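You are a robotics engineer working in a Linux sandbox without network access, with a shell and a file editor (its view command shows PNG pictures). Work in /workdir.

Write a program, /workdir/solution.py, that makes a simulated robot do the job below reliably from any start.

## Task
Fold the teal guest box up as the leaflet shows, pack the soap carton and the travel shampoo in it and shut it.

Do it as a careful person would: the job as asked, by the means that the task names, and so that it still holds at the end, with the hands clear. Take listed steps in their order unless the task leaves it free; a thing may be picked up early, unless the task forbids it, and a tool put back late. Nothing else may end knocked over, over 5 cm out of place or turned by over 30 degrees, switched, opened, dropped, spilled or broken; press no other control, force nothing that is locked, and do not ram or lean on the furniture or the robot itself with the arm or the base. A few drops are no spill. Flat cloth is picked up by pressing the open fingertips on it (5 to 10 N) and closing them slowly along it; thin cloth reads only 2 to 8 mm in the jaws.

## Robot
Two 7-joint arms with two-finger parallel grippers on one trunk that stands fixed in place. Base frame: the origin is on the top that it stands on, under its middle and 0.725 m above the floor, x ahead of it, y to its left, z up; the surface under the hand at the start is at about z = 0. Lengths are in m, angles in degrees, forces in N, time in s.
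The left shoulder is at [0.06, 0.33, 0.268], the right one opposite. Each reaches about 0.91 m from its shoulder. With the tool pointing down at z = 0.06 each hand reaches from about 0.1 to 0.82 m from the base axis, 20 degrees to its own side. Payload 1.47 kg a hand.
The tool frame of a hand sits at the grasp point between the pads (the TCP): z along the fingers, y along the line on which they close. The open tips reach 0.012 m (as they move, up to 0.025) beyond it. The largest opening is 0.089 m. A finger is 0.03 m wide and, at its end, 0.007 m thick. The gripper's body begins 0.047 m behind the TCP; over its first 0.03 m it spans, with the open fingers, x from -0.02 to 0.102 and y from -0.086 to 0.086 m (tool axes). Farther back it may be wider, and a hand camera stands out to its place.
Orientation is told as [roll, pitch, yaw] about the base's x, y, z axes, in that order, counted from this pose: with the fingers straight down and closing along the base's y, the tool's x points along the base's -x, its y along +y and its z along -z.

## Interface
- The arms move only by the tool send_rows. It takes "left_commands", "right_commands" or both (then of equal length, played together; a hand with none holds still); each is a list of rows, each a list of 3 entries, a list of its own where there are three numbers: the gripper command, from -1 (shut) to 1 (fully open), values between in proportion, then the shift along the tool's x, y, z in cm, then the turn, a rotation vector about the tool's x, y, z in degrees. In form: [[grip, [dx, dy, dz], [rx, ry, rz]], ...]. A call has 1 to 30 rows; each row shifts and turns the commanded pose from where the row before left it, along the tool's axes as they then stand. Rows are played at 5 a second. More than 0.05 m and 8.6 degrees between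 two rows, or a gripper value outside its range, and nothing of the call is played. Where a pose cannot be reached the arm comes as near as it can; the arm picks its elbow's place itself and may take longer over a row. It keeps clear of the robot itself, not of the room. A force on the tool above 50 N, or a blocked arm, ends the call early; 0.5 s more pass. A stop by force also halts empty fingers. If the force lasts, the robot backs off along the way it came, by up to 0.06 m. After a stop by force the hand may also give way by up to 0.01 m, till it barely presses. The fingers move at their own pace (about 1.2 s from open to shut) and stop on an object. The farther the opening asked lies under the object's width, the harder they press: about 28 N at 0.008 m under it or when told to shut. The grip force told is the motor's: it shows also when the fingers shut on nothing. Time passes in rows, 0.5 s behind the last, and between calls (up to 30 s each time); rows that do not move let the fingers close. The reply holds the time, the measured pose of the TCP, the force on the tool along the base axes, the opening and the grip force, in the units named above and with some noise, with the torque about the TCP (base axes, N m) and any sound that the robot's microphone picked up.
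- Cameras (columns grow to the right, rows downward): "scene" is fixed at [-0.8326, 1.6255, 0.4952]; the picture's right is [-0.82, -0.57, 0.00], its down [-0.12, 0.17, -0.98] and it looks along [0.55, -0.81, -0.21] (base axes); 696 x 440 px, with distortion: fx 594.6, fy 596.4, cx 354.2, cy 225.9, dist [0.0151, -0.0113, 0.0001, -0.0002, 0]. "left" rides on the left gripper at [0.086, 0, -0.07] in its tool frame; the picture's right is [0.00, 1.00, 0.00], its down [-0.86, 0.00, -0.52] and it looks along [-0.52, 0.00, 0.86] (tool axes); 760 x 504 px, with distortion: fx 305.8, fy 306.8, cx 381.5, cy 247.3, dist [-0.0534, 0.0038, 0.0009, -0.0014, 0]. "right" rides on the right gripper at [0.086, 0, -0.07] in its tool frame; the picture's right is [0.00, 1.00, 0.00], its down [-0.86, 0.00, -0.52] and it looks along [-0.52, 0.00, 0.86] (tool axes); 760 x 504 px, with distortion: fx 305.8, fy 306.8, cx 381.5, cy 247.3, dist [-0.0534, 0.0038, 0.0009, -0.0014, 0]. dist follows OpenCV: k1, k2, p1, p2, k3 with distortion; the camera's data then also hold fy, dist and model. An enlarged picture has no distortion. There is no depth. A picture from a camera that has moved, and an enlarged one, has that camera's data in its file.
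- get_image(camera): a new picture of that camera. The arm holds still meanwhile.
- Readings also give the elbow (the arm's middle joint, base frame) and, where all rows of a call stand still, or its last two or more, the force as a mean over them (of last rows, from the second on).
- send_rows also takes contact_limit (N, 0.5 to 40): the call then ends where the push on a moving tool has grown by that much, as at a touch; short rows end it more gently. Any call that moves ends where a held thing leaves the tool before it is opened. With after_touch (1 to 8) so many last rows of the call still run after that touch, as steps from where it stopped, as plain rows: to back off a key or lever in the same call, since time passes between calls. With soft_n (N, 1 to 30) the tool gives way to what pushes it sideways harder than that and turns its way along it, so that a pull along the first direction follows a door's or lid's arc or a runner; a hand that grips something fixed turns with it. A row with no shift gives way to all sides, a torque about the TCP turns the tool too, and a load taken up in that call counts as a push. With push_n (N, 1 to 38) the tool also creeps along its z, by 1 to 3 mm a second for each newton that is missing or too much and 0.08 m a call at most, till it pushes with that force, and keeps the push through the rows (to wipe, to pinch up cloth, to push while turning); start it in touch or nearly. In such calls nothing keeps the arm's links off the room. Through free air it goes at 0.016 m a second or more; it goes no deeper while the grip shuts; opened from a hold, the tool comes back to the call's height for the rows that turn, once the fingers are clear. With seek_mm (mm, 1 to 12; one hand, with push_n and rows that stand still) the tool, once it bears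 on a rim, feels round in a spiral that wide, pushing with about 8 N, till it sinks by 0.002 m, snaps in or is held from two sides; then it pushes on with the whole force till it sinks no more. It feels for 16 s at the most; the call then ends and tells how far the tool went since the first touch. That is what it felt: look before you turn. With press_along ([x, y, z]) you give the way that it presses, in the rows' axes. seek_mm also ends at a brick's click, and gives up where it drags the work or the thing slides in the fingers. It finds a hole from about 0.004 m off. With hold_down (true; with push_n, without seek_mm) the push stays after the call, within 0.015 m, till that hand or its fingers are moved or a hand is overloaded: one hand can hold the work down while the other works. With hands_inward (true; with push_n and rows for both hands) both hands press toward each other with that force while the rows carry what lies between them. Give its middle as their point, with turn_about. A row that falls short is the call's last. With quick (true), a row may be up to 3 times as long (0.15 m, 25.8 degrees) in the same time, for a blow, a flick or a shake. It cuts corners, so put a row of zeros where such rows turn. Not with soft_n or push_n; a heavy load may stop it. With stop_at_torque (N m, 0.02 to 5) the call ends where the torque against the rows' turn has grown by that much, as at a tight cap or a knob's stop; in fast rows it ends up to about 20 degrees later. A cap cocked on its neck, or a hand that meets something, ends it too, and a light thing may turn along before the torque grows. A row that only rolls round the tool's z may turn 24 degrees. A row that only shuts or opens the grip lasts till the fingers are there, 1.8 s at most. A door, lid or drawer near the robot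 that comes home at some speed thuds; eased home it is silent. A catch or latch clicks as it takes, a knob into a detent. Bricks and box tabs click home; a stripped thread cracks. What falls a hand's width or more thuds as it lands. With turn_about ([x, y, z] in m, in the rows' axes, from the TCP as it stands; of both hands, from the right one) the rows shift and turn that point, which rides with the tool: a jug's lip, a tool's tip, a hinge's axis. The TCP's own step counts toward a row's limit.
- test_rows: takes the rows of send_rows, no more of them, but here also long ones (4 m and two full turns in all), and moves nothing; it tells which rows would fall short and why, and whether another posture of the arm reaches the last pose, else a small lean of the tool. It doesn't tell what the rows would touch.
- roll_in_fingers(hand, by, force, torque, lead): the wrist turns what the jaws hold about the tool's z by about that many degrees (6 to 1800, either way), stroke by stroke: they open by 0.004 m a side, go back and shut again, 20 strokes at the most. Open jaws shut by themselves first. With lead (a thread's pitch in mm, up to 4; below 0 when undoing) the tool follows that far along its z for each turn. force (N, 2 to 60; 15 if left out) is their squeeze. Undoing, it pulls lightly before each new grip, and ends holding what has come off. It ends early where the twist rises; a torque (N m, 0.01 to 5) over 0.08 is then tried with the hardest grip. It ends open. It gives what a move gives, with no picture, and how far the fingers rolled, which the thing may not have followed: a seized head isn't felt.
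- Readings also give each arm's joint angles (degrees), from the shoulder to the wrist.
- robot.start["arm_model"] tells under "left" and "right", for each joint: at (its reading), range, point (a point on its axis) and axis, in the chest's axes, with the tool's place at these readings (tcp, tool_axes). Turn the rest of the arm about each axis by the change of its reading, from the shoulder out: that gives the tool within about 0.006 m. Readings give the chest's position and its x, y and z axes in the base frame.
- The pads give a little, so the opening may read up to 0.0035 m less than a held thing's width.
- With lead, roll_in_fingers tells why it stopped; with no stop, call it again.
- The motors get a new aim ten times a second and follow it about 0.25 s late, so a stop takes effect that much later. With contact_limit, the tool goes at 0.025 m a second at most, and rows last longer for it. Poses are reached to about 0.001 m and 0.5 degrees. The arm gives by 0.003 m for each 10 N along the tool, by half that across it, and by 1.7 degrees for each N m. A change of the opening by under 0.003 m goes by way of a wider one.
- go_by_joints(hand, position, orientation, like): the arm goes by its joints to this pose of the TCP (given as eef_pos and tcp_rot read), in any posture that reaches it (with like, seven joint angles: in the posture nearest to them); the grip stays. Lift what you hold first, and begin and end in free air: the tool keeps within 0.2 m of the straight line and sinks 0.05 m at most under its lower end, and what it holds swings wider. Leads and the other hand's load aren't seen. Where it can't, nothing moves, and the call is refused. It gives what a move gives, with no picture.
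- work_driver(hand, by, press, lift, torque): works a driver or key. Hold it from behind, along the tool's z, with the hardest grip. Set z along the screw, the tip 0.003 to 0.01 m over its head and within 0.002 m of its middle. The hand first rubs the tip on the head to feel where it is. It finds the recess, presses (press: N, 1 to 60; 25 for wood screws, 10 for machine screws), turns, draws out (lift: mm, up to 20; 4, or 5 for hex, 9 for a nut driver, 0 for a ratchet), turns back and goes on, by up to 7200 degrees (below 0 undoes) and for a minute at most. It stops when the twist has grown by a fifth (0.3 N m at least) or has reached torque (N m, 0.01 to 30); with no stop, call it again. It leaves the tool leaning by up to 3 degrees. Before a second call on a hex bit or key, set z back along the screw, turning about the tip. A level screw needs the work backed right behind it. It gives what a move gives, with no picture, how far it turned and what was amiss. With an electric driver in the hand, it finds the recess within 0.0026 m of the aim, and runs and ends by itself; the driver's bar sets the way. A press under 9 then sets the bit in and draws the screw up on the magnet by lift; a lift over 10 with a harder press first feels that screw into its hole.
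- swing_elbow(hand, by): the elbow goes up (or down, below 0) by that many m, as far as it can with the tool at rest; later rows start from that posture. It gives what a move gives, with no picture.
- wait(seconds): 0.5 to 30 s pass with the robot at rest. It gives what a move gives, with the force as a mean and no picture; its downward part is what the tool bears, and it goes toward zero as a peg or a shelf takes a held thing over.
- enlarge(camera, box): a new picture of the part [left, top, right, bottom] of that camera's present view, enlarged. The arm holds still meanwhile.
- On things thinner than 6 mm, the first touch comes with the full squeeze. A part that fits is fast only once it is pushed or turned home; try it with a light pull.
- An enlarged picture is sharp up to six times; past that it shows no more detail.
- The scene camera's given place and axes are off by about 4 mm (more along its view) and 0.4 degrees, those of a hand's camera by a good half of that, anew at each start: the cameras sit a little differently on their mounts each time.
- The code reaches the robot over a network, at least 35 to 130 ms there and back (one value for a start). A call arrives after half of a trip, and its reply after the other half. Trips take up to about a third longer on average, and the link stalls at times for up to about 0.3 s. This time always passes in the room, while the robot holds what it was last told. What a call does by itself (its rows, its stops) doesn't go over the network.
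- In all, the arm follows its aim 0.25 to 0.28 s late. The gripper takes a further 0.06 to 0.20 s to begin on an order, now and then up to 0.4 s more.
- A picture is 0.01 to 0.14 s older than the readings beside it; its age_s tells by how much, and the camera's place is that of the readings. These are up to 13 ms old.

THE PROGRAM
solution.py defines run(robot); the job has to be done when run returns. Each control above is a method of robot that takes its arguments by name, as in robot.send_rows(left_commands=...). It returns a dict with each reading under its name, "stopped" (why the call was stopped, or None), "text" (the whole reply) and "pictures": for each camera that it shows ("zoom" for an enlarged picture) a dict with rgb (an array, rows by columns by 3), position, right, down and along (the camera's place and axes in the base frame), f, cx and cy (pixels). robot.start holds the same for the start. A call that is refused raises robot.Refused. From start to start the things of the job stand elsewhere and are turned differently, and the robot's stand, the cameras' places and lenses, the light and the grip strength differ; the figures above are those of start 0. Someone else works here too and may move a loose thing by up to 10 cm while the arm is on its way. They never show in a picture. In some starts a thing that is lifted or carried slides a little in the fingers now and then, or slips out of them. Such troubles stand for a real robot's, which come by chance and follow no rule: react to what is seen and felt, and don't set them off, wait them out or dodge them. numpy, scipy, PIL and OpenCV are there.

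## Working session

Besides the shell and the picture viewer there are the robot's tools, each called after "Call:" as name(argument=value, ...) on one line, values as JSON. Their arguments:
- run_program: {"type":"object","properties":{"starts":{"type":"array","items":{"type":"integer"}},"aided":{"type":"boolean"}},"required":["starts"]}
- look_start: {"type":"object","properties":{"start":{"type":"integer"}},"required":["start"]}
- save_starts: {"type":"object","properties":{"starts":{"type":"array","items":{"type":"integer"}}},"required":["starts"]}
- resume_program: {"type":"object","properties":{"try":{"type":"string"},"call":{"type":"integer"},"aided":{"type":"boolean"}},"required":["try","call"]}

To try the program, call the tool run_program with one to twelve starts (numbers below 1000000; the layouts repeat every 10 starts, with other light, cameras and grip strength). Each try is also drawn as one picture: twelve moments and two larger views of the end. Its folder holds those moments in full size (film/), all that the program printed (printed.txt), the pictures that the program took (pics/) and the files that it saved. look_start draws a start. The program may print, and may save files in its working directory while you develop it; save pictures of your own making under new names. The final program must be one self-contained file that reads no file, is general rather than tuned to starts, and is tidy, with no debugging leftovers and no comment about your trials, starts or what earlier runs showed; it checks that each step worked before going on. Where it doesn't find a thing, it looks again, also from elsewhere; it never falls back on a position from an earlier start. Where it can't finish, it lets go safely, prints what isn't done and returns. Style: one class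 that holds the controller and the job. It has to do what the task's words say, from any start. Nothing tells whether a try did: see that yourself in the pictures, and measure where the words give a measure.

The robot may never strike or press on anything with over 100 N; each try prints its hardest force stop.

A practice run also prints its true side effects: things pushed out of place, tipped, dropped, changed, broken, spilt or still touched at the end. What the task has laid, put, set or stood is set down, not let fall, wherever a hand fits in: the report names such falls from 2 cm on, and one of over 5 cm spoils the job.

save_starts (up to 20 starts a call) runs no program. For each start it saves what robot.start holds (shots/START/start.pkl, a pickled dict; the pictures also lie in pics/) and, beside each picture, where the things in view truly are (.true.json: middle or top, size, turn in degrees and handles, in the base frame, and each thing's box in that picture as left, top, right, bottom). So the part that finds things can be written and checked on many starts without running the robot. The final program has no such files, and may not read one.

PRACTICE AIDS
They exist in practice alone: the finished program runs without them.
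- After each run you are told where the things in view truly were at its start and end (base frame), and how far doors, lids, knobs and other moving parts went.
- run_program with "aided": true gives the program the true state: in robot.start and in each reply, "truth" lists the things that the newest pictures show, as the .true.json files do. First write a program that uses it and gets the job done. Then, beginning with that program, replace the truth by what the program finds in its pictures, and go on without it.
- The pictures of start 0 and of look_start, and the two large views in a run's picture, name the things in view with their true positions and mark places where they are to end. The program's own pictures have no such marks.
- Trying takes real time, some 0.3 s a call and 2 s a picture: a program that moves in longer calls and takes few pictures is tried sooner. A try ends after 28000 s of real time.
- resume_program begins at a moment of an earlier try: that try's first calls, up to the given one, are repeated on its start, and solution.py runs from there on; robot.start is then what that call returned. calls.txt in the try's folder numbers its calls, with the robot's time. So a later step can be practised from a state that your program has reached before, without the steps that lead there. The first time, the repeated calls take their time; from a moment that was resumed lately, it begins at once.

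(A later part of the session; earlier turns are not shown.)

```bash
cd /workdir; cat dev/src/50_walls.py dev/src/60_items.py dev/src/70_lid.py dev/src/80_job.py
```

```text
    # ------------------------------------------------------------------ setting up the walls

    def ear_grasp(self, side, wall, lean, camera):
        """A pinch on a back ear with the back wall at the angle `wall` and the hand leaning forward."""
        tip = self.on_panel(("back ear", side), [side * 114.5, 85.3, CARD / 2], folds={"back": wall, ("back ear", side): 90}).tip
        return Pose(tip, turn(self.axes[:, 0], lean) @ tool(camera * self.axes[:, 1]), 0.0)

    def raise_back(self, side):
        """Swings the back wall up by its ears, hand over hand. The hand opposite `side` keeps hold."""
        first, second = HANDS[side < 0], HANDS[side > 0]
        start = np.clip(self.folds["back"], 0, 40)
        lower = [self.ear_grasp(side, wall, wall - 5, 1) for wall in np.linspace(start, 45, 10)]
        upper = [self.ear_grasp(-side, wall, wall - 63, -1) for wall in np.linspace(45, 90, 10)]
        self.make_room(first, self.at(0, 0))
        self.pinch(first, lower[0], lower, gap=0.035)
        self.move(first, *lower[1:], spin=20)
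        self.folds.update(back=45.0, lid=-50.0)
        self.pinch(second, upper[0], upper, gap=0.035)
        self.let_go(first)
        self.rise(first, 0.12)
        self.move(second, *upper[1:], spin=20)
        self.folds.update(back=89.0, lid=-40.0)

    def lift_side(self, side):
        """Creases an outer wall by its standing inner wall, so that a finger can get under it."""
        hand, name = HANDS[side < 0], ("outer", side)
        poses = []
        for angle in (self.folds[name], 10, 20, 30, 42, 42, 42, 30, 18):
            corner = self.on_panel(name, [side * 153.6, 0, CARD / 2], folds={name: angle}).tip
            axes = turn(self.axes[:, 1], -side * min(angle, 27)) @ tool(-self.axes[:, 1])
            poses.append(Pose(corner - axes[:, 2] * 0.029, axes, 0.0))
        self.pinch(hand, poses[0], poses, gap=0.04)
        self.move(hand, *poses[1:], spin=25)
        self.let_go(hand)
        self.folds[name] = 14.0

    def straddle(self, side, outer, lean, gap):
        """A pose over a side wall, given the outer fingertip's place (u, z) and the lean outward."""
        half = 500 * gap
        tip = self.at(side * (outer[0] - half * cosd(lean)), 0, outer[1] + half * sind(lean))
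        return Pose(tip, turn(self.axes[:, 1], side * lean) @ tool(-self.axes[:, 1]), gap)

    def side_grasp(self, side):
        return self.straddle(side, (HALF_U - 2.35, 28), 0, 0.0)

    def roll_side(self, side):
        """One finger raises the outer wall; the other presses the inner wall down till its tabs lock."""
        hand, raising = HANDS[side < 0], []
        for angle in np.linspace(12, 89, 14):
            lean = np.interp(angle, [12, 60], [15, 28])
            slope = max(angle, 90 - lean)
            u = HALF_U + WALL * cosd(angle) - 11 * cosd(slope) + 1.0
            z = CARD / 2 + WALL * sind(angle) - 11 * sind(slope)
            raising.append(self.straddle(side, (u, max(z, 3)), lean, OPEN))
        entry = [self.straddle(side, place, 15, OPEN) for place in ((172, 85), (172, 30), (160, 3))]
        closing = [self.straddle(side, (93, z), lean, gap) for z, lean, gap in
                   ((56, 33, OPEN), (56, 33, 0.046), (50, 16, 0.043), (43, 0, 0.039), (32, 0, 0.026), (28, 0, 0.014))]
        self.travel(hand, entry[0], 0.09, then=entry[1:] + raising + closing)
        self.move(hand, *entry[1:], speed=0.08)
        self.move(hand, *raising, speed=0.04)
        self.move(hand, *closing[:2], closing[1], speed=0.04, spin=20)
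        self.peek('outer up', hand)  #dbg
        for pose in closing[2:]:  #dbg
            if self.move(hand, pose, pose, speed=0.03, spin=20): break  #dbg
            self.peek('closing', hand)  #dbg
        self.move(hand, *[self.side_grasp(side)] * 4, speed=0.03)
        self.peek('shut', hand)  #dbg
        self.lock_trials(hand, side)  #dbg
        self.folds.update({("outer", side): 90.0, ("rim", side): 90.0, ("inner", side): 90.0})

    def set_up_walls(self):
        side = 1 if self.work_y >= 0 else -1
        first, second = HANDS[side < 0], HANDS[side > 0]
        self.raise_back(side)
        self.lift_side(side)
        self.roll_side(side)
        self.let_go(first, 0.03)
        self.look(first)
        self.move(first, self.side_grasp(side)._replace(gap=0.03), speed=0.1)
        self.grip_card(first)
        self.let_go(second)
        self.lift_side(-side)
        self.roll_side(-side)
        for hand in (second, first):
            self.let_go(hand, 0.03)
        self.look(second)

    # ------------------------------------------------------------------ soap and shampoo

    def item_grasp(self, name, camera, lean):
        """A grasp across an item's width with the camera over one end, the hand leaning along the item."""
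        centre, yaw = self.items[name]
        along = turn(Z, yaw) @ X
        height = 0.011 if lean == 0 else 0.003 + FINGER / 2 * abs(sind(lean))
        return Pose(np.r_[centre[:2], height], turn(np.cross(Z, along), lean) @ tool(camera * along), ITEMS[name][1] + 0.03)

    def easiest_grasp(self, name):
        """The hand, and the camera's end and the lean as `item_grasp` takes them."""
        plans = []
        for hand in HANDS:
            for camera in (1, -1):
                for lean in (0, 15, -15, 30, -30):
                    pose = self.item_grasp(name, camera, lean)
                    wrist, camera_at = pose.tip - pose.axes[:, 2] * 0.3, pose.tip + pose.axes @ [0.1, 0, -0.1]
                    own, other = (np.linalg.norm((wrist - self.shoulder(h))[:2]) for h in (hand, OTHER[hand]))
                    bodies = [np.linalg.norm((camera_at - self.shoulder(h))[:2]) - 0.13 for h in HANDS]
                    merit = min(2 * (own - 0.205), other - 0.22, *bodies, np.linalg.norm(camera_at[:2]) - 0.1,
                                np.linalg.norm(wrist[:2] + 0.04 * X[:2]) - 0.14, SIDE[hand] * pose.tip[1] + 0.05,
                                0.002 * (160 - abs(self.wrist_angle(hand, pose))), 0.02)
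                    plans.append((merit - 0.0004 * abs(lean) - 0.03 * own, hand, camera, lean))
        return max(plans)[1:]

    def pick(self, name):
        """Lifts an item. Returns the hand, the grasp and its lean."""
        hand, camera, lean = self.easiest_grasp(name)
        grasp = self.item_grasp(name, camera, lean)
        self.log('   <pick', name, hand, camera, lean)  #dbg
        self.make_room(hand, grasp.tip)
        self.travel(hand, lifted(grasp, 0.08), 0.1, then=[grasp])
        self.check_item(hand, name)
        grasp = self.item_grasp(name, camera, lean)
        self.move(hand, lifted(grasp, 0.04), grasp, speed=0.08)
        self.set_gap(hand, ITEMS[name][1] - 0.01)
        self.rise(hand, 0.05)
        self.check_held(hand, name)
        return hand, grasp, lean

    def check_held(self, hand, name):
        if self.width(hand) < ITEMS[name][1] - 0.007:
            raise Failed(f"the {name} is not in the fingers")

    def set_down(self, name, hand, pose, height):
        """Carries the held item at `height` to where the hand's pose is `pose`, and lets go once it stands."""
        pose = pose._replace(gap=self.aim[hand].gap)
        self.make_room(hand, pose.tip)
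        self.travel(hand, lifted(pose, height - pose.tip[2]), height, then=[pose])
        self.check_held(hand, name)
        self.peek('held', hand)  #dbg
        self.touch_down(hand, floor=pose.tip[2] - 0.004, speed=0.025)
        if self.measured(hand).tip[2] > pose.tip[2] + 0.008:
            raise Failed(f"the {name} met something on its way down")
        self.set_gap(hand, ITEMS[name][1] + 0.006)
        self.items[name] = np.r_[pose.tip[:2], ITEMS[name][2] / 2], heading(pose.axes[:, 0])
        self.rise(hand, 0.1)
        self.look(hand)

    def put_aside(self, name, hand, grasp):
        place, poses = np.array([0.285, SIDE[hand] * 0.345, grasp.tip[2]]), []
        for camera in (Y, -Y):
            axes = turn(Z, heading(camera) - heading(grasp.axes[:, 0])) @ grasp.axes
            poses.append(Pose(place, axes, 0.0))
        self.set_down(name, hand, min(poses, key=lambda pose: abs(self.wrist_angle(hand, pose))), 0.05)

    def in_the_way(self, name):
        return abs(self.items[name][0][1]) < 0.33 and self.items[name][0][0] > 0.08

    def clear_place(self):
        for name in ITEMS:
            self.repeat(lambda: self.put_aside(name, *self.pick(name)[:2]), lambda: not self.in_the_way(name),
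                        f"the {name} could not be put aside")

    def packed(self, name):
        u, v, _ = 1000 * self.axes.T @ (self.items[name][0] - self.centre)
        return abs(u) < 60 and abs(v) < 30

    def pack_one(self, name):
        hand, grasp, lean = self.pick(name)
        if lean:
            return self.put_aside(name, hand, grasp)
        others = [self.axes[:, 0] @ (self.items[other][0] - self.centre) for other in ITEMS if self.packed(other)]
        side = -np.sign(others[0]) if others else SIDE[hand]
        place = self.at(side * (55 - 500 * ITEMS[name][1]), 1.5, CARD + 1000 * grasp.tip[2])
        self.set_down(name, hand, Pose(place, tool(-self.axes[:, 1]), 0.0), 0.09)

    def pack(self):
        for name in ITEMS:
            self.repeat(lambda: self.pack_one(name), lambda: self.packed(name), f"the {name} could not be packed", tries=5)

    # ------------------------------------------------------------------ the lid

    def lid_lean(self):
        """How far the lid leans forward from upright."""
        return self.folds["back"] + self.folds["lid"] - 90

    def leaning(self, lean, tuck=0.0):
        return {"lid": 90 - self.folds["back"] + lean, "tuck": tuck}

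    def tuck_grasp(self, side, lean=0.0, tuck=0.0):
        axes = tool(side * X, -Y * cosd(10) - side * X * sind(10))
        return self.on_panel("tuck", [side * 52, 261, CARD / 2], axes, self.leaning(lean, tuck))

    def take_lid(self, side):
        """A finger behind the tuck flap's edge stands the lid upright; then the hand pinches the flap."""
        hand, upright, poses = HANDS[side < 0], self.tuck_grasp(side), []
        for lean in np.linspace(min(self.lid_lean(), -10) - 7, 0, 8):
            gap = np.interp(lean, [-25, 0], [OPEN, 0.03])
            edge = self.on_panel("tuck", [side * 52, 284, 0], folds=self.leaning(lean)).tip
            poses.append(Pose(edge - self.axes[:, 1] * gap / 2 - Z * 0.023, upright.axes, gap))
        self.make_room(hand, upright.tip)
        self.travel(hand, poses[0], 0.25, then=poses)
        self.move(hand, *poses[1:], upright, speed=0.06)
        self.grip_card(hand)
        self.folds.update(self.leaning(0))

    def sweep_wing(self, name, angle):
        """Creases a wing of the upright lid right round against it; past square the hand turns with it."""
        side, poses = name[1], []
        hand = HANDS[side < 0]
        outward, forward = side * self.axes[:, 0], -self.axes[:, 1]
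        hinge = self.on_panel("lid", [side * 82.5, 192, CARD / 2]).tip
        for reached in np.linspace(min(self.folds[name], 70) - 15, angle, 18):
            along = outward * cosd(reached) + forward * sind(reached)
            normal = outward * sind(reached) - forward * cosd(reached)
            axes = tool(outward if reached < 90 else normal)
            poses.append(Pose(hinge + (30 * along + stand_off(normal @ axes[:, :2]) * normal) / 1000, axes, 0.0))
        outside = Pose(hinge + outward * 0.06 + forward * 0.03, poses[0].axes, 0.0)
        self.travel(hand, poses[0], 0.2, then=poses)
        self.move(hand, *poses[1:], speed=0.06, spin=30)
        self.peek('swept', hand)  #dbg
        back = [pose for pose in poses[-2::-1] if np.dot(pose.axes[:, 0], outward) < 0.999]
        self.move(hand, *back, outside, speed=0.06, spin=30)
        self.rise(hand, 0.19)
        self.folds[name] = springs_back_to(angle)
        self.look(hand)

    def crease_lid_flaps(self):
        side = 1 if self.work_y >= 0 else -1
        first, second = HANDS[side < 0], HANDS[side > 0]
        self.overview(second)
        self.take_lid(-side)
        self.crease_till_it_stays(("wing", side), self.sweep_wing)
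        creasing = [self.tuck_grasp(side, -48 * share, 86 * share) for share in np.linspace(0, 1, 10)]
        self.pinch(first, creasing[0], creasing, gap=0.035)
        self.let_go(second)
        self.crease_till_it_stays(("wing", -side), self.sweep_wing)
        self.make_room(first, creasing[-1].tip)
        self.move(first, *creasing[1:], creasing[-1], creasing[-1], speed=0.06, spin=20)
        self.peek('tuck', first)  #dbg
        self.move(first, self.tuck_grasp(side, -42, 65), self.tuck_grasp(side, -36, 45), speed=0.06, spin=20)
        self.let_go(first, 0.05)
        self.folds.update(self.leaning(-36, 44))
        self.overview(first)

    def lid_presser(self, side, lean):
        """Shut fingers behind the lid, or on it once it leans forward."""
        axes = turn(self.axes[:, 1], side * 12) @ tool(-self.axes[:, 1])
        if lean < 0:
            touch = self.on_panel("lid", [side * 50, 231, 0], folds=self.leaning(lean)).tip - Z * 0.02
        else:
            touch = self.on_panel("lid", [side * 50, 211, 0], folds=self.leaning(lean)).tip
        return Pose(touch + self.axes[:, 1] * FINGER / 2, axes, 0.0)

    def tuck_pusher(self, side, tuck):
        """Shut fingers whose narrow side meets the tuck flap's edge, with the lid ajar."""
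        edge = self.on_panel("tuck", [side * 45, 284, 0], folds=self.leaning(AJAR, tuck)).tip
        lean = np.clip(38 - (tuck + AJAR - 90), 0, 25)
        axes = turn(self.axes[:, 1], side * 12) @ turn(self.axes[:, 0], -lean) @ tool(self.axes[:, 1])
        overlap = min(0.014, edge[2] - 0.0635)
        return Pose(edge - axes[:, 0] * FINGER / 2 + axes[:, 2] * overlap, axes, 0.0)

    def shut_lid(self):
        """One hand lowers the lid; the other bends the tuck flap in behind the front wall."""
        side = 1 if self.work_y >= 0 else -1
        presser, pusher = HANDS[side < 0], HANDS[side > 0]
        lowering = [self.lid_presser(side, lean) for lean in np.linspace(min(self.lid_lean(), 0) - 10, AJAR, 14)]
        self.make_room(presser, self.at(0, 0))
        self.travel(presser, lowering[0], 0.24, then=lowering + [self.lid_presser(side, 90)])
        self.move(presser, *lowering[1:], speed=0.06)
        self.folds.update(self.leaning(AJAR, self.folds["tuck"]))
        self.look(presser)
        bending = [self.tuck_pusher(-side, tuck) for tuck in np.linspace(self.folds["tuck"], 110, 12)]
        before = bending[0]._replace(tip=bending[0].tip - self.axes[:, 1] * 0.008)
        self.travel(pusher, before, 0.14, then=bending)
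        self.move(pusher, *bending, bending[-1], speed=0.03, spin=20)
        self.peek('bent', presser)  #dbg
        self.move(presser, *[self.lid_presser(side, lean) for lean in (62, 66, 69)], speed=0.03)
        self.peek('entered', presser)  #dbg
        self.move(pusher, self.shifted(pusher, -self.axes[:, 1] * 0.02 + Z * 0.01), speed=0.05)
        self.rise(pusher, 0.1)
        self.move(presser, *[self.lid_presser(side, lean) for lean in (76, 82, 87, 92)], speed=0.025, contact_limit=6)
        self.peek('pressed', presser)  #dbg
        self.rise(presser, 0.1)
        self.folds.update(self.leaning(90, 90))
        self.park(pusher)
        self.overview(presser)

    # ------------------------------------------------------------------ the job

    def repeat(self, action, done, trouble, tries=3):
        """Does `action` till `done()` holds, and stands back for a new look after each mishap."""
        for _ in range(tries):
            if done():
                return
            try:
                action()
            except Failed as mishap:
                print(f"Trying again: {mishap}.")
                self.recover()
        if not done():
            raise GiveUp(trouble)

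    def recover(self):
        for hand in HANDS:
            self.resync(hand)
            if 0.0008 < self.width(hand) < 0.01:
                self.set_gap(hand, 0.035)
            self.rise(hand, 0.1)

    def steps(self):
        return [("find the box, the soap and the shampoo", self.survey),
                ("clear the work place", self.clear_place),
                ("crease the front wall", self.crease_front_wall),
                ("crease the front ears", self.crease_front_ears),
                ("crease the back ears and the inner walls", self.crease_side_flaps),
                ("set up and lock the walls", self.set_up_walls),
                ("pack the soap and the shampoo", self.pack),
                ("crease the lid's flaps", self.crease_lid_flaps),
                ("shut the lid", self.shut_lid)]
```

```bash
cd /workdir; cat dev/src/90_dbg.py dev/e.py dev/build.py dev/fake.py dev/lg.sh; ls runs | tail -8
```

```text
    # ---- dev only
    def dbg_init(self):
        import time, pickle
        np.set_printoptions(precision=4, suppress=True, linewidth=200)
        self.t0 = time.time(); self.shots = []; self.truth = {}; self.verbose = True
        self.scene = self.robot.start.get('pictures', {}).get('scene'); self.press = ''
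        job = self
        class Count:
            def __init__(s, r): s.r = r; s.start = r.start; s.Refused = r.Refused; s.n = 0
            def __getattr__(s, k):
                f = getattr(s.r, k)
                def g(**kw):
                    s.n += 1; r = f(**kw); job.note(r); return r
                return g
        self.robot = Count(self.robot); self.note(self.robot.start)
    def note(self, r):
        for t in r.get('truth', []): self.truth[t['name'].replace('teal guest box ', '')] = t
        for l in r.get('text', '').split('\n'):
            if l.startswith('hardest press') and l != self.press: self.press = l; print('!!!!', l)
    def dbg_row(self, paths, options):
        import time, sys
        f = sys._getframe(1); names = []
        while f and len(names) < 3:
            if f.f_code.co_name not in ('play', 'move', '<lambda>', 'run'): names.append(f.f_code.co_name)
            f = f.f_back
            if f and f.f_code.co_name == 'run': break
        for h in paths:
            m = self.measured(h, self.aim[h].gap); e = 1000 * (m.tip - self.aim[h].tip)
            ea = np.degrees(np.linalg.norm(Rotation.from_matrix(m.axes.T @ self.aim[h].axes).as_rotvec()))
            loc = '' if self.centre is None else np.round(1000 * self.axes.T @ (m.tip - self.centre), 1)
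            c = self.crowding(h, self.joints(h))
            self.log(f"[{self.robot.n} {self.reply['clock']:.0f}s] {'<'.join(names)} {h[0]} p={m.tip.round(3)} b={loc} e={e.round(1)}/{ea:.0f} F={self.reply[h+'_ft_force']} w={1000*self.width(h):.1f}"
                  + (f" CROWD{c.argmax()}={c.max():.3f}" if c.max() > 0.004 and c.argmax() < 9 else '') + f" j={self.joints(h)[[1, 2, 6]].round().astype(int)}" , (self.reply['stopped'] or '').replace('the force on the tool changed by as much as was asked', 'touch').split(';')[0].split('(the read')[0][11:90],
                  *[l for l in self.reply['text'].split('\n') if any(w in l for w in ('sound', 'short', 'heard', 'click'))])
    def log(self, *a):
        t = ' '.join(str(x) for x in a)
        with open('log.txt', 'a') as f: f.write(t + '\n')
        if 'blocked' in t or 'short' in t or 'its limit' in t: print(t[:60], t[-120:])
    def true_box(self):
        if FAKE: return
        t = self.truth['teal guest box']; self.set_frame(t['centre'], t['yaw'])
        for k, n in (('soap', 'soap carton'), ('shampoo', 'travel shampoo')):
            if n in self.truth: self.items[k] = np.array(self.truth[n]['centre']), self.truth[n]['yaw']
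        names = {'front wall': 'front', 'back wall': 'back', 'lid': 'lid', 'tuck flap': 'tuck'}
        for w, s in (('left', -1), ('right', 1)):
            for a, b in (('front ear',) * 2, ('back ear',) * 2, ('outer wall', 'outer'), ('wall top', 'rim'), ('inner wall', 'inner'), ('lid wing', 'wing')): names[w + ' ' + a] = (b, s)
        for n, k in names.items():
            if n in self.truth: self.folds[k] = self.truth[n]['now']
    def look(self, hand):
        import sys
        f = sys._getframe(1); tag = f.f_code.co_name
        if tag in ('check_box', 'check_item', 'overview'): tag += '<' + f.f_back.f_code.co_name
        self.peek(tag, hand); self.true_box()
    def peek(self, tag, cam):
        import pickle, os
        r = self.robot.get_image(camera=cam); c = dict(r['pictures'][cam]); rgb = c.pop('rgb')
        os.makedirs('looks', exist_ok=True)
        cv2.imwrite(f'looks/{self.robot.n:03d}.png', rgb[..., ::-1], [cv2.IMWRITE_PNG_COMPRESSION, 1])
        pickle.dump(dict(tag=tag, hand=cam, cam=c, truth=r.get('truth'), known=dict(self.truth), centre=self.centre, axes=self.axes, folds=dict(self.folds), items=dict(self.items),
                         poses={h: tuple(self.measured(h)) for h in HANDS}, joints={h: self.joints(h) for h in HANDS}), open(f'looks/{self.robot.n:03d}.pkl', 'wb'))
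        self.angles(r, tag)
    def true_folds(self):
        keep = self.centre, self.axes, dict(self.folds), dict(self.items); self.true_box(); f = self.folds
        self.centre, self.axes, self.folds, self.items = keep
        return f
    def lock_trials(self, hand, side):
        def locked():
            self.set_gap(hand, 0.022); self.peek('opened', hand); f = self.true_folds()
            return min(f['rim', side], f['inner', side], f['outer', side]) > 78 and f['rim', side] + f['inner', side] + f['outer', side] > 264
        g = self.side_grasp(side)
        if locked(): return
        self.move(hand, lifted(g, 0.006)._replace(gap=0.022)); self.set_gap(hand, 0.003)
        self.move(hand, lifted(g, -0.002)._replace(gap=0.003), speed=0.01); self.peek('pulled light', hand)
        if locked(): return print('LOCK by light pull')
        self.move(hand, lifted(g, -0.02)._replace(gap=0.022)); self.set_gap(hand, 0.0); self.peek('low pinch', hand)
        if locked(): return print('LOCK by low pinch')
        self.move(hand, lifted(g, 0.004)._replace(gap=0.022)); self.set_gap(hand, 0.0)
        self.move(hand, lifted(g, -0.006), speed=0.01); self.peek('pulled hard', hand)
        if locked(): return print('LOCK by hard pull')
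        print('NO LOCK')
    def angles(self, r, tag=''):
        o = []
        for t in sorted(r.get('truth', []), key=lambda t: t['name']):
            n = t['name'].split()
            if 'now' in t and abs(t['now']) > 1.5: o.append(''.join(w[0] for w in n[3:]).upper() + ('g' if n[-1] == 'wing' else '') + f"={t['now']:.0f}")
            if t['name'] == 'teal guest box': o.insert(0, f"box={t['centre']} yaw={t['yaw']} tilt={t['tilt']}")
        self.log(f'   <{self.robot.n}> {tag}:', ' '.join(o))

import os, re, sys, traceback
def run(robot):
    m = re.search(r'start(\d+)', os.getcwd()); start = int(m[1]) if m else 0
    CREASES['front'] = ({7: 157, 17: 163, 27: 169}.get(start, 163), 76, 100)
    CREASES['front ear'] = (168, 70, 100); CREASES['wing'] = (166, 75, 100); CREASES['back ear'] = (161, 78, 100)
    j = Job(robot); j.true_box()
    try:
        for what, f in j.steps():
            f(); j.log('   <%d> DONE' % j.robot.n, what); last = what
    except Exception as e:
        j.log(traceback.format_exc()); print('FAILED', what, j.robot.n, repr(e))
#!/usr/bin/env python3
"""build.py main.py : dev build;  build.py --final : final build"""
import sys,glob,os
os.chdir('/workdir')
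final=sys.argv[1]=='--final'
out=''
for f in sorted(glob.glob('dev/src/[0-8]*.py')): out+=open(f).read()
if final:
    out=''.join(l for l in out.splitlines(True) if not l.rstrip().endswith('#dbg'))
    out=out.rstrip('\n')+'\n\n\ndef run(robot):\n    Job(robot).do()\n'
else:
    out+=open('dev/src/90_dbg.py').read()+'\nFAKE = False\n'+open(sys.argv[1]).read()
open('solution.py','w').write(out); compile(out,'solution.py','exec'); print(len(out.splitlines()),'lines')
"""Kinematic stand-in: runs solution.py on predictions only; reports crowding, hand clearance."""
import pickle,sys,types,os,json,glob,time,numpy as np
from scipy.spatial.transform import Rotation as Rot
def truth(start):
    seen={}
    for f in glob.glob(f'/workdir/shots/{start}/pics/*.true.json'):
        d=json.load(open(f))
        for t in d.get('things',d): seen[t['name']]=t
    seen.setdefault('travel shampoo',dict(centre=[0.084,-0.207,0.011],yaw=100.))
    return seen
# hand outline boxes in tool frame from the shut tip: (x0,x1,y,z0,z1)
def hand_points(pose,m):
    g=pose.gap/2; t=m.tcp_of(pose); P=[]
    for x0,x1,y,z0,z1 in ((-15,15,1000*g+12,-17,20),(-15,15,52+760*g,-52,-37),(-21,21,50,-90,-52),(-37,37,45,-150,-90),(75,110,25,-102,-62),(-58,-35,22,-122,-75),(-43,43,43,-290,-150)):
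        for x in np.linspace(x0,x1,4):
            for yy in np.linspace(-y,y,6):
                for z in np.linspace(z0,z1,3 if z1-z0<70 else 7):
                    k=min(1,y/np.hypot(x,yy)) if z1<=-90 and x0==-x1 else 1; P.append((x*k,yy*k,z))
    return t+np.array(P)/1000@pose.axes.T
class Fake:
    Refused=type('Refused',(Exception,),{})
    def __init__(s,start,m):
        s.start=pickle.load(open(f'/workdir/shots/{start}/start.pkl','rb')); s.m=m; s.t=0; s.k=None; s.notes={}
        s.k=m.Job(s); s.q={h:s.k.joints(h) for h in m.HANDS}; s.p={h:s.k.measured(h) for h in m.HANDS}; s.w={h:s.p[h].gap for h in m.HANDS}
    def where(s):
        f=sys._getframe(); n=[]
        while f:
            if f.f_code.co_filename=='solution.py' and f.f_code.co_name not in('play','move','g','run','once','repeat','<lambda>','crease_till_it_stays','by_joints'): n.append(f.f_code.co_name)
            f=f.f_back
        return '<'.join(n[:3])
    def note(s,k,v):
        k=(s.where(),k); s.notes[k]=max(s.notes.get(k,-9),v)
    def check(s,h):
        c=s.k.crowding(h,s.q[h])
        if c.max()>0.008: s.note(f'{h[0]} crowd{c.argmax()}',c.max())
        e=np.linalg.norm(s.k.chain(h,s.q[h])[0]-s.m.tcp_of(s.p[h]))
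        if e>0.004: s.note(f'{h[0]} miss',e)
        if np.linalg.norm(s.p['left'].tip-s.p['right'].tip)<0.3:
            from scipy.spatial import cKDTree
            d=cKDTree(hand_points(s.p['left'],s.m)).query(hand_points(s.p['right'],s.m))[0].min()
            if d<0.016: s.note('hands -dist',-d)
    def reply(s,stopped=None):
        r=dict(s.start); r['stopped']=stopped; r['text']=''; r['clock']=s.t
        for h in s.m.HANDS:
            r[h+'_eef_pos']=s.m.tcp_of(s.p[h]); r[h+'_tcp_rot']=Rot.from_matrix(s.p[h].axes@s.m.tool(-s.m.X).T).as_euler('xyz',degrees=True)
            w=s.p[h].gap; r[h+'_gripper_width']=0.002 if w<0.001 else w+0.008 if w in(0.042,0.032) or abs(w-0.042)<1e-6 or abs(w-0.032)<1e-6 else w
            r[h+'_joint angles']=s.q[h]; r[h+'_ft_force']=np.zeros(3)
        if 'press_against' in s.where():
            f=sys._getframe()
            while f.f_code.co_name!='press_against': f=f.f_back
            if f.f_locals['gone']>0.006: r[f.f_locals['hand']+'_ft_force']=-7*f.f_locals['direction']
        return r
    def send_rows(s,**kw):
        n=max(len(kw.get(h+'_commands',[])) for h in s.m.HANDS); assert 1<=n<=30
        for i in range(n):
            for h in s.m.HANDS:
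                if h+'_commands' in kw:
                    g,d,r=kw[h+'_commands'][i]; assert np.linalg.norm(d)<=5 and np.linalg.norm(r)<=8.6,(d,r,s.where())
                    p=s.p[h]; tcp=s.m.tcp_of(p)+p.axes@np.array(d)/100; ax=p.axes@Rot.from_rotvec(r,degrees=True).as_matrix(); gap=(g+1)/2*s.m.OPEN
                    s.p[h]=s.m.Pose(tcp+ax[:,2]*s.m.finger_length(gap),ax,gap); s.q[h]=s.k.solve(h,s.q[h],s.p[h],3); s.check(h)
        s.t+=0.2*n+0.65; return s.reply()
    def go_by_joints(s,hand,position,orientation,like):
        ax=Rot.from_euler('xyz',orientation,degrees=True).as_matrix()@s.m.tool(-s.m.X); gap=s.p[hand].gap; z0=s.p[hand].tip[2]
        goal=s.m.Pose(np.array(position)+ax[:,2]*s.m.finger_length(gap),ax,gap); q1=s.k.solve(hand,np.array(like),goal,6); q0=s.q[hand]
        for a in np.linspace(0,1,8)[1:]:
            s.q[hand]=q0+a*(q1-q0); t,f,_,_=s.k.chain(hand,s.q[hand]); s.p[hand]=s.m.Pose(t+f[:,2]*s.m.finger_length(gap),f,gap); s.check(hand)
            dip=min(z0,goal.tip[2])-s.p[hand].tip[2]
            if dip>0.012: s.note(hand[0]+' dip',dip)
        s.p[hand]=goal; s.t+=1+np.abs(q1-q0).max()/50; return s.reply()
def go(start):
    m=types.ModuleType('sol'); exec(compile(open('/workdir/solution.py').read(),'solution.py','exec'),m.__dict__); m.FAKE=True
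    m.Job.peek=lambda *a:None; m.Job.look=lambda *a:None; m.Job.lock_trials=lambda *a:None
    os.makedirs(f'/tmp/fake{start}',exist_ok=True); os.chdir(f'/tmp/fake{start}'); open('log.txt','w')
    r=Fake(start,m); j=m.Job(r); T=truth(start); j.set_frame(T['teal guest box']['centre'],T['teal guest box']['yaw'])
    j.items={k:(np.array(T[n]['centre']),T[n]['yaw']) for k,n in(('soap','soap carton'),('shampoo','travel shampoo'))}
    if hasattr(j,'survey_poses'): j.survey=lambda:None
    out=[]
    for what,f in j.steps():
        t0=time.process_time()
        try: f()
        except m.GiveUp as e: print('GIVEUP',what,e); break
        out.append(f'{r.t:.0f}')
    print(f'== {start} t=',' '.join(out),'calls',j.robot.n)
    print('  ',' '.join(l.strip() for l in open('log.txt') if '<carry' in l[:12] or '<pick' in l[:12]), 'drags',sum('touch_down<drag' in l for l in open('log.txt')))
    for (w,k),v in r.notes.items():
        if abs(v)>float(os.environ.get('TH',0.012)) or 'hands' in k: print('    ',w,k,f'{v:.3f}')
if __name__=='__main__':
    for a in sys.argv[1:]: go(int(a))
#!/bin/bash
# lg.sh RUN FROM TO [grep -v pattern]
L=$(ls -d /workdir/runs/$1*|head -1)/log.txt
awk -v a=$2 -v b=$3 '{s=$0; sub(/^ *[\[<]/,"",s); n=s+0; if(n>=a&&n<=b)print}' $L | sed 's/p=\[[^]]*\] //; s/<fold_flap<fold//; s/ j=\[[^]]*\]//; s/^\[\([0-9]*\) [0-9]*s\]/\1/; s/  */ /g' | grep -v "${4:-ZZZ}" | cut -c1-${W:-170}
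026_start1
027_start1
028_start1
029_start7
030_start7
031_start7
032_start7
033_start7
```

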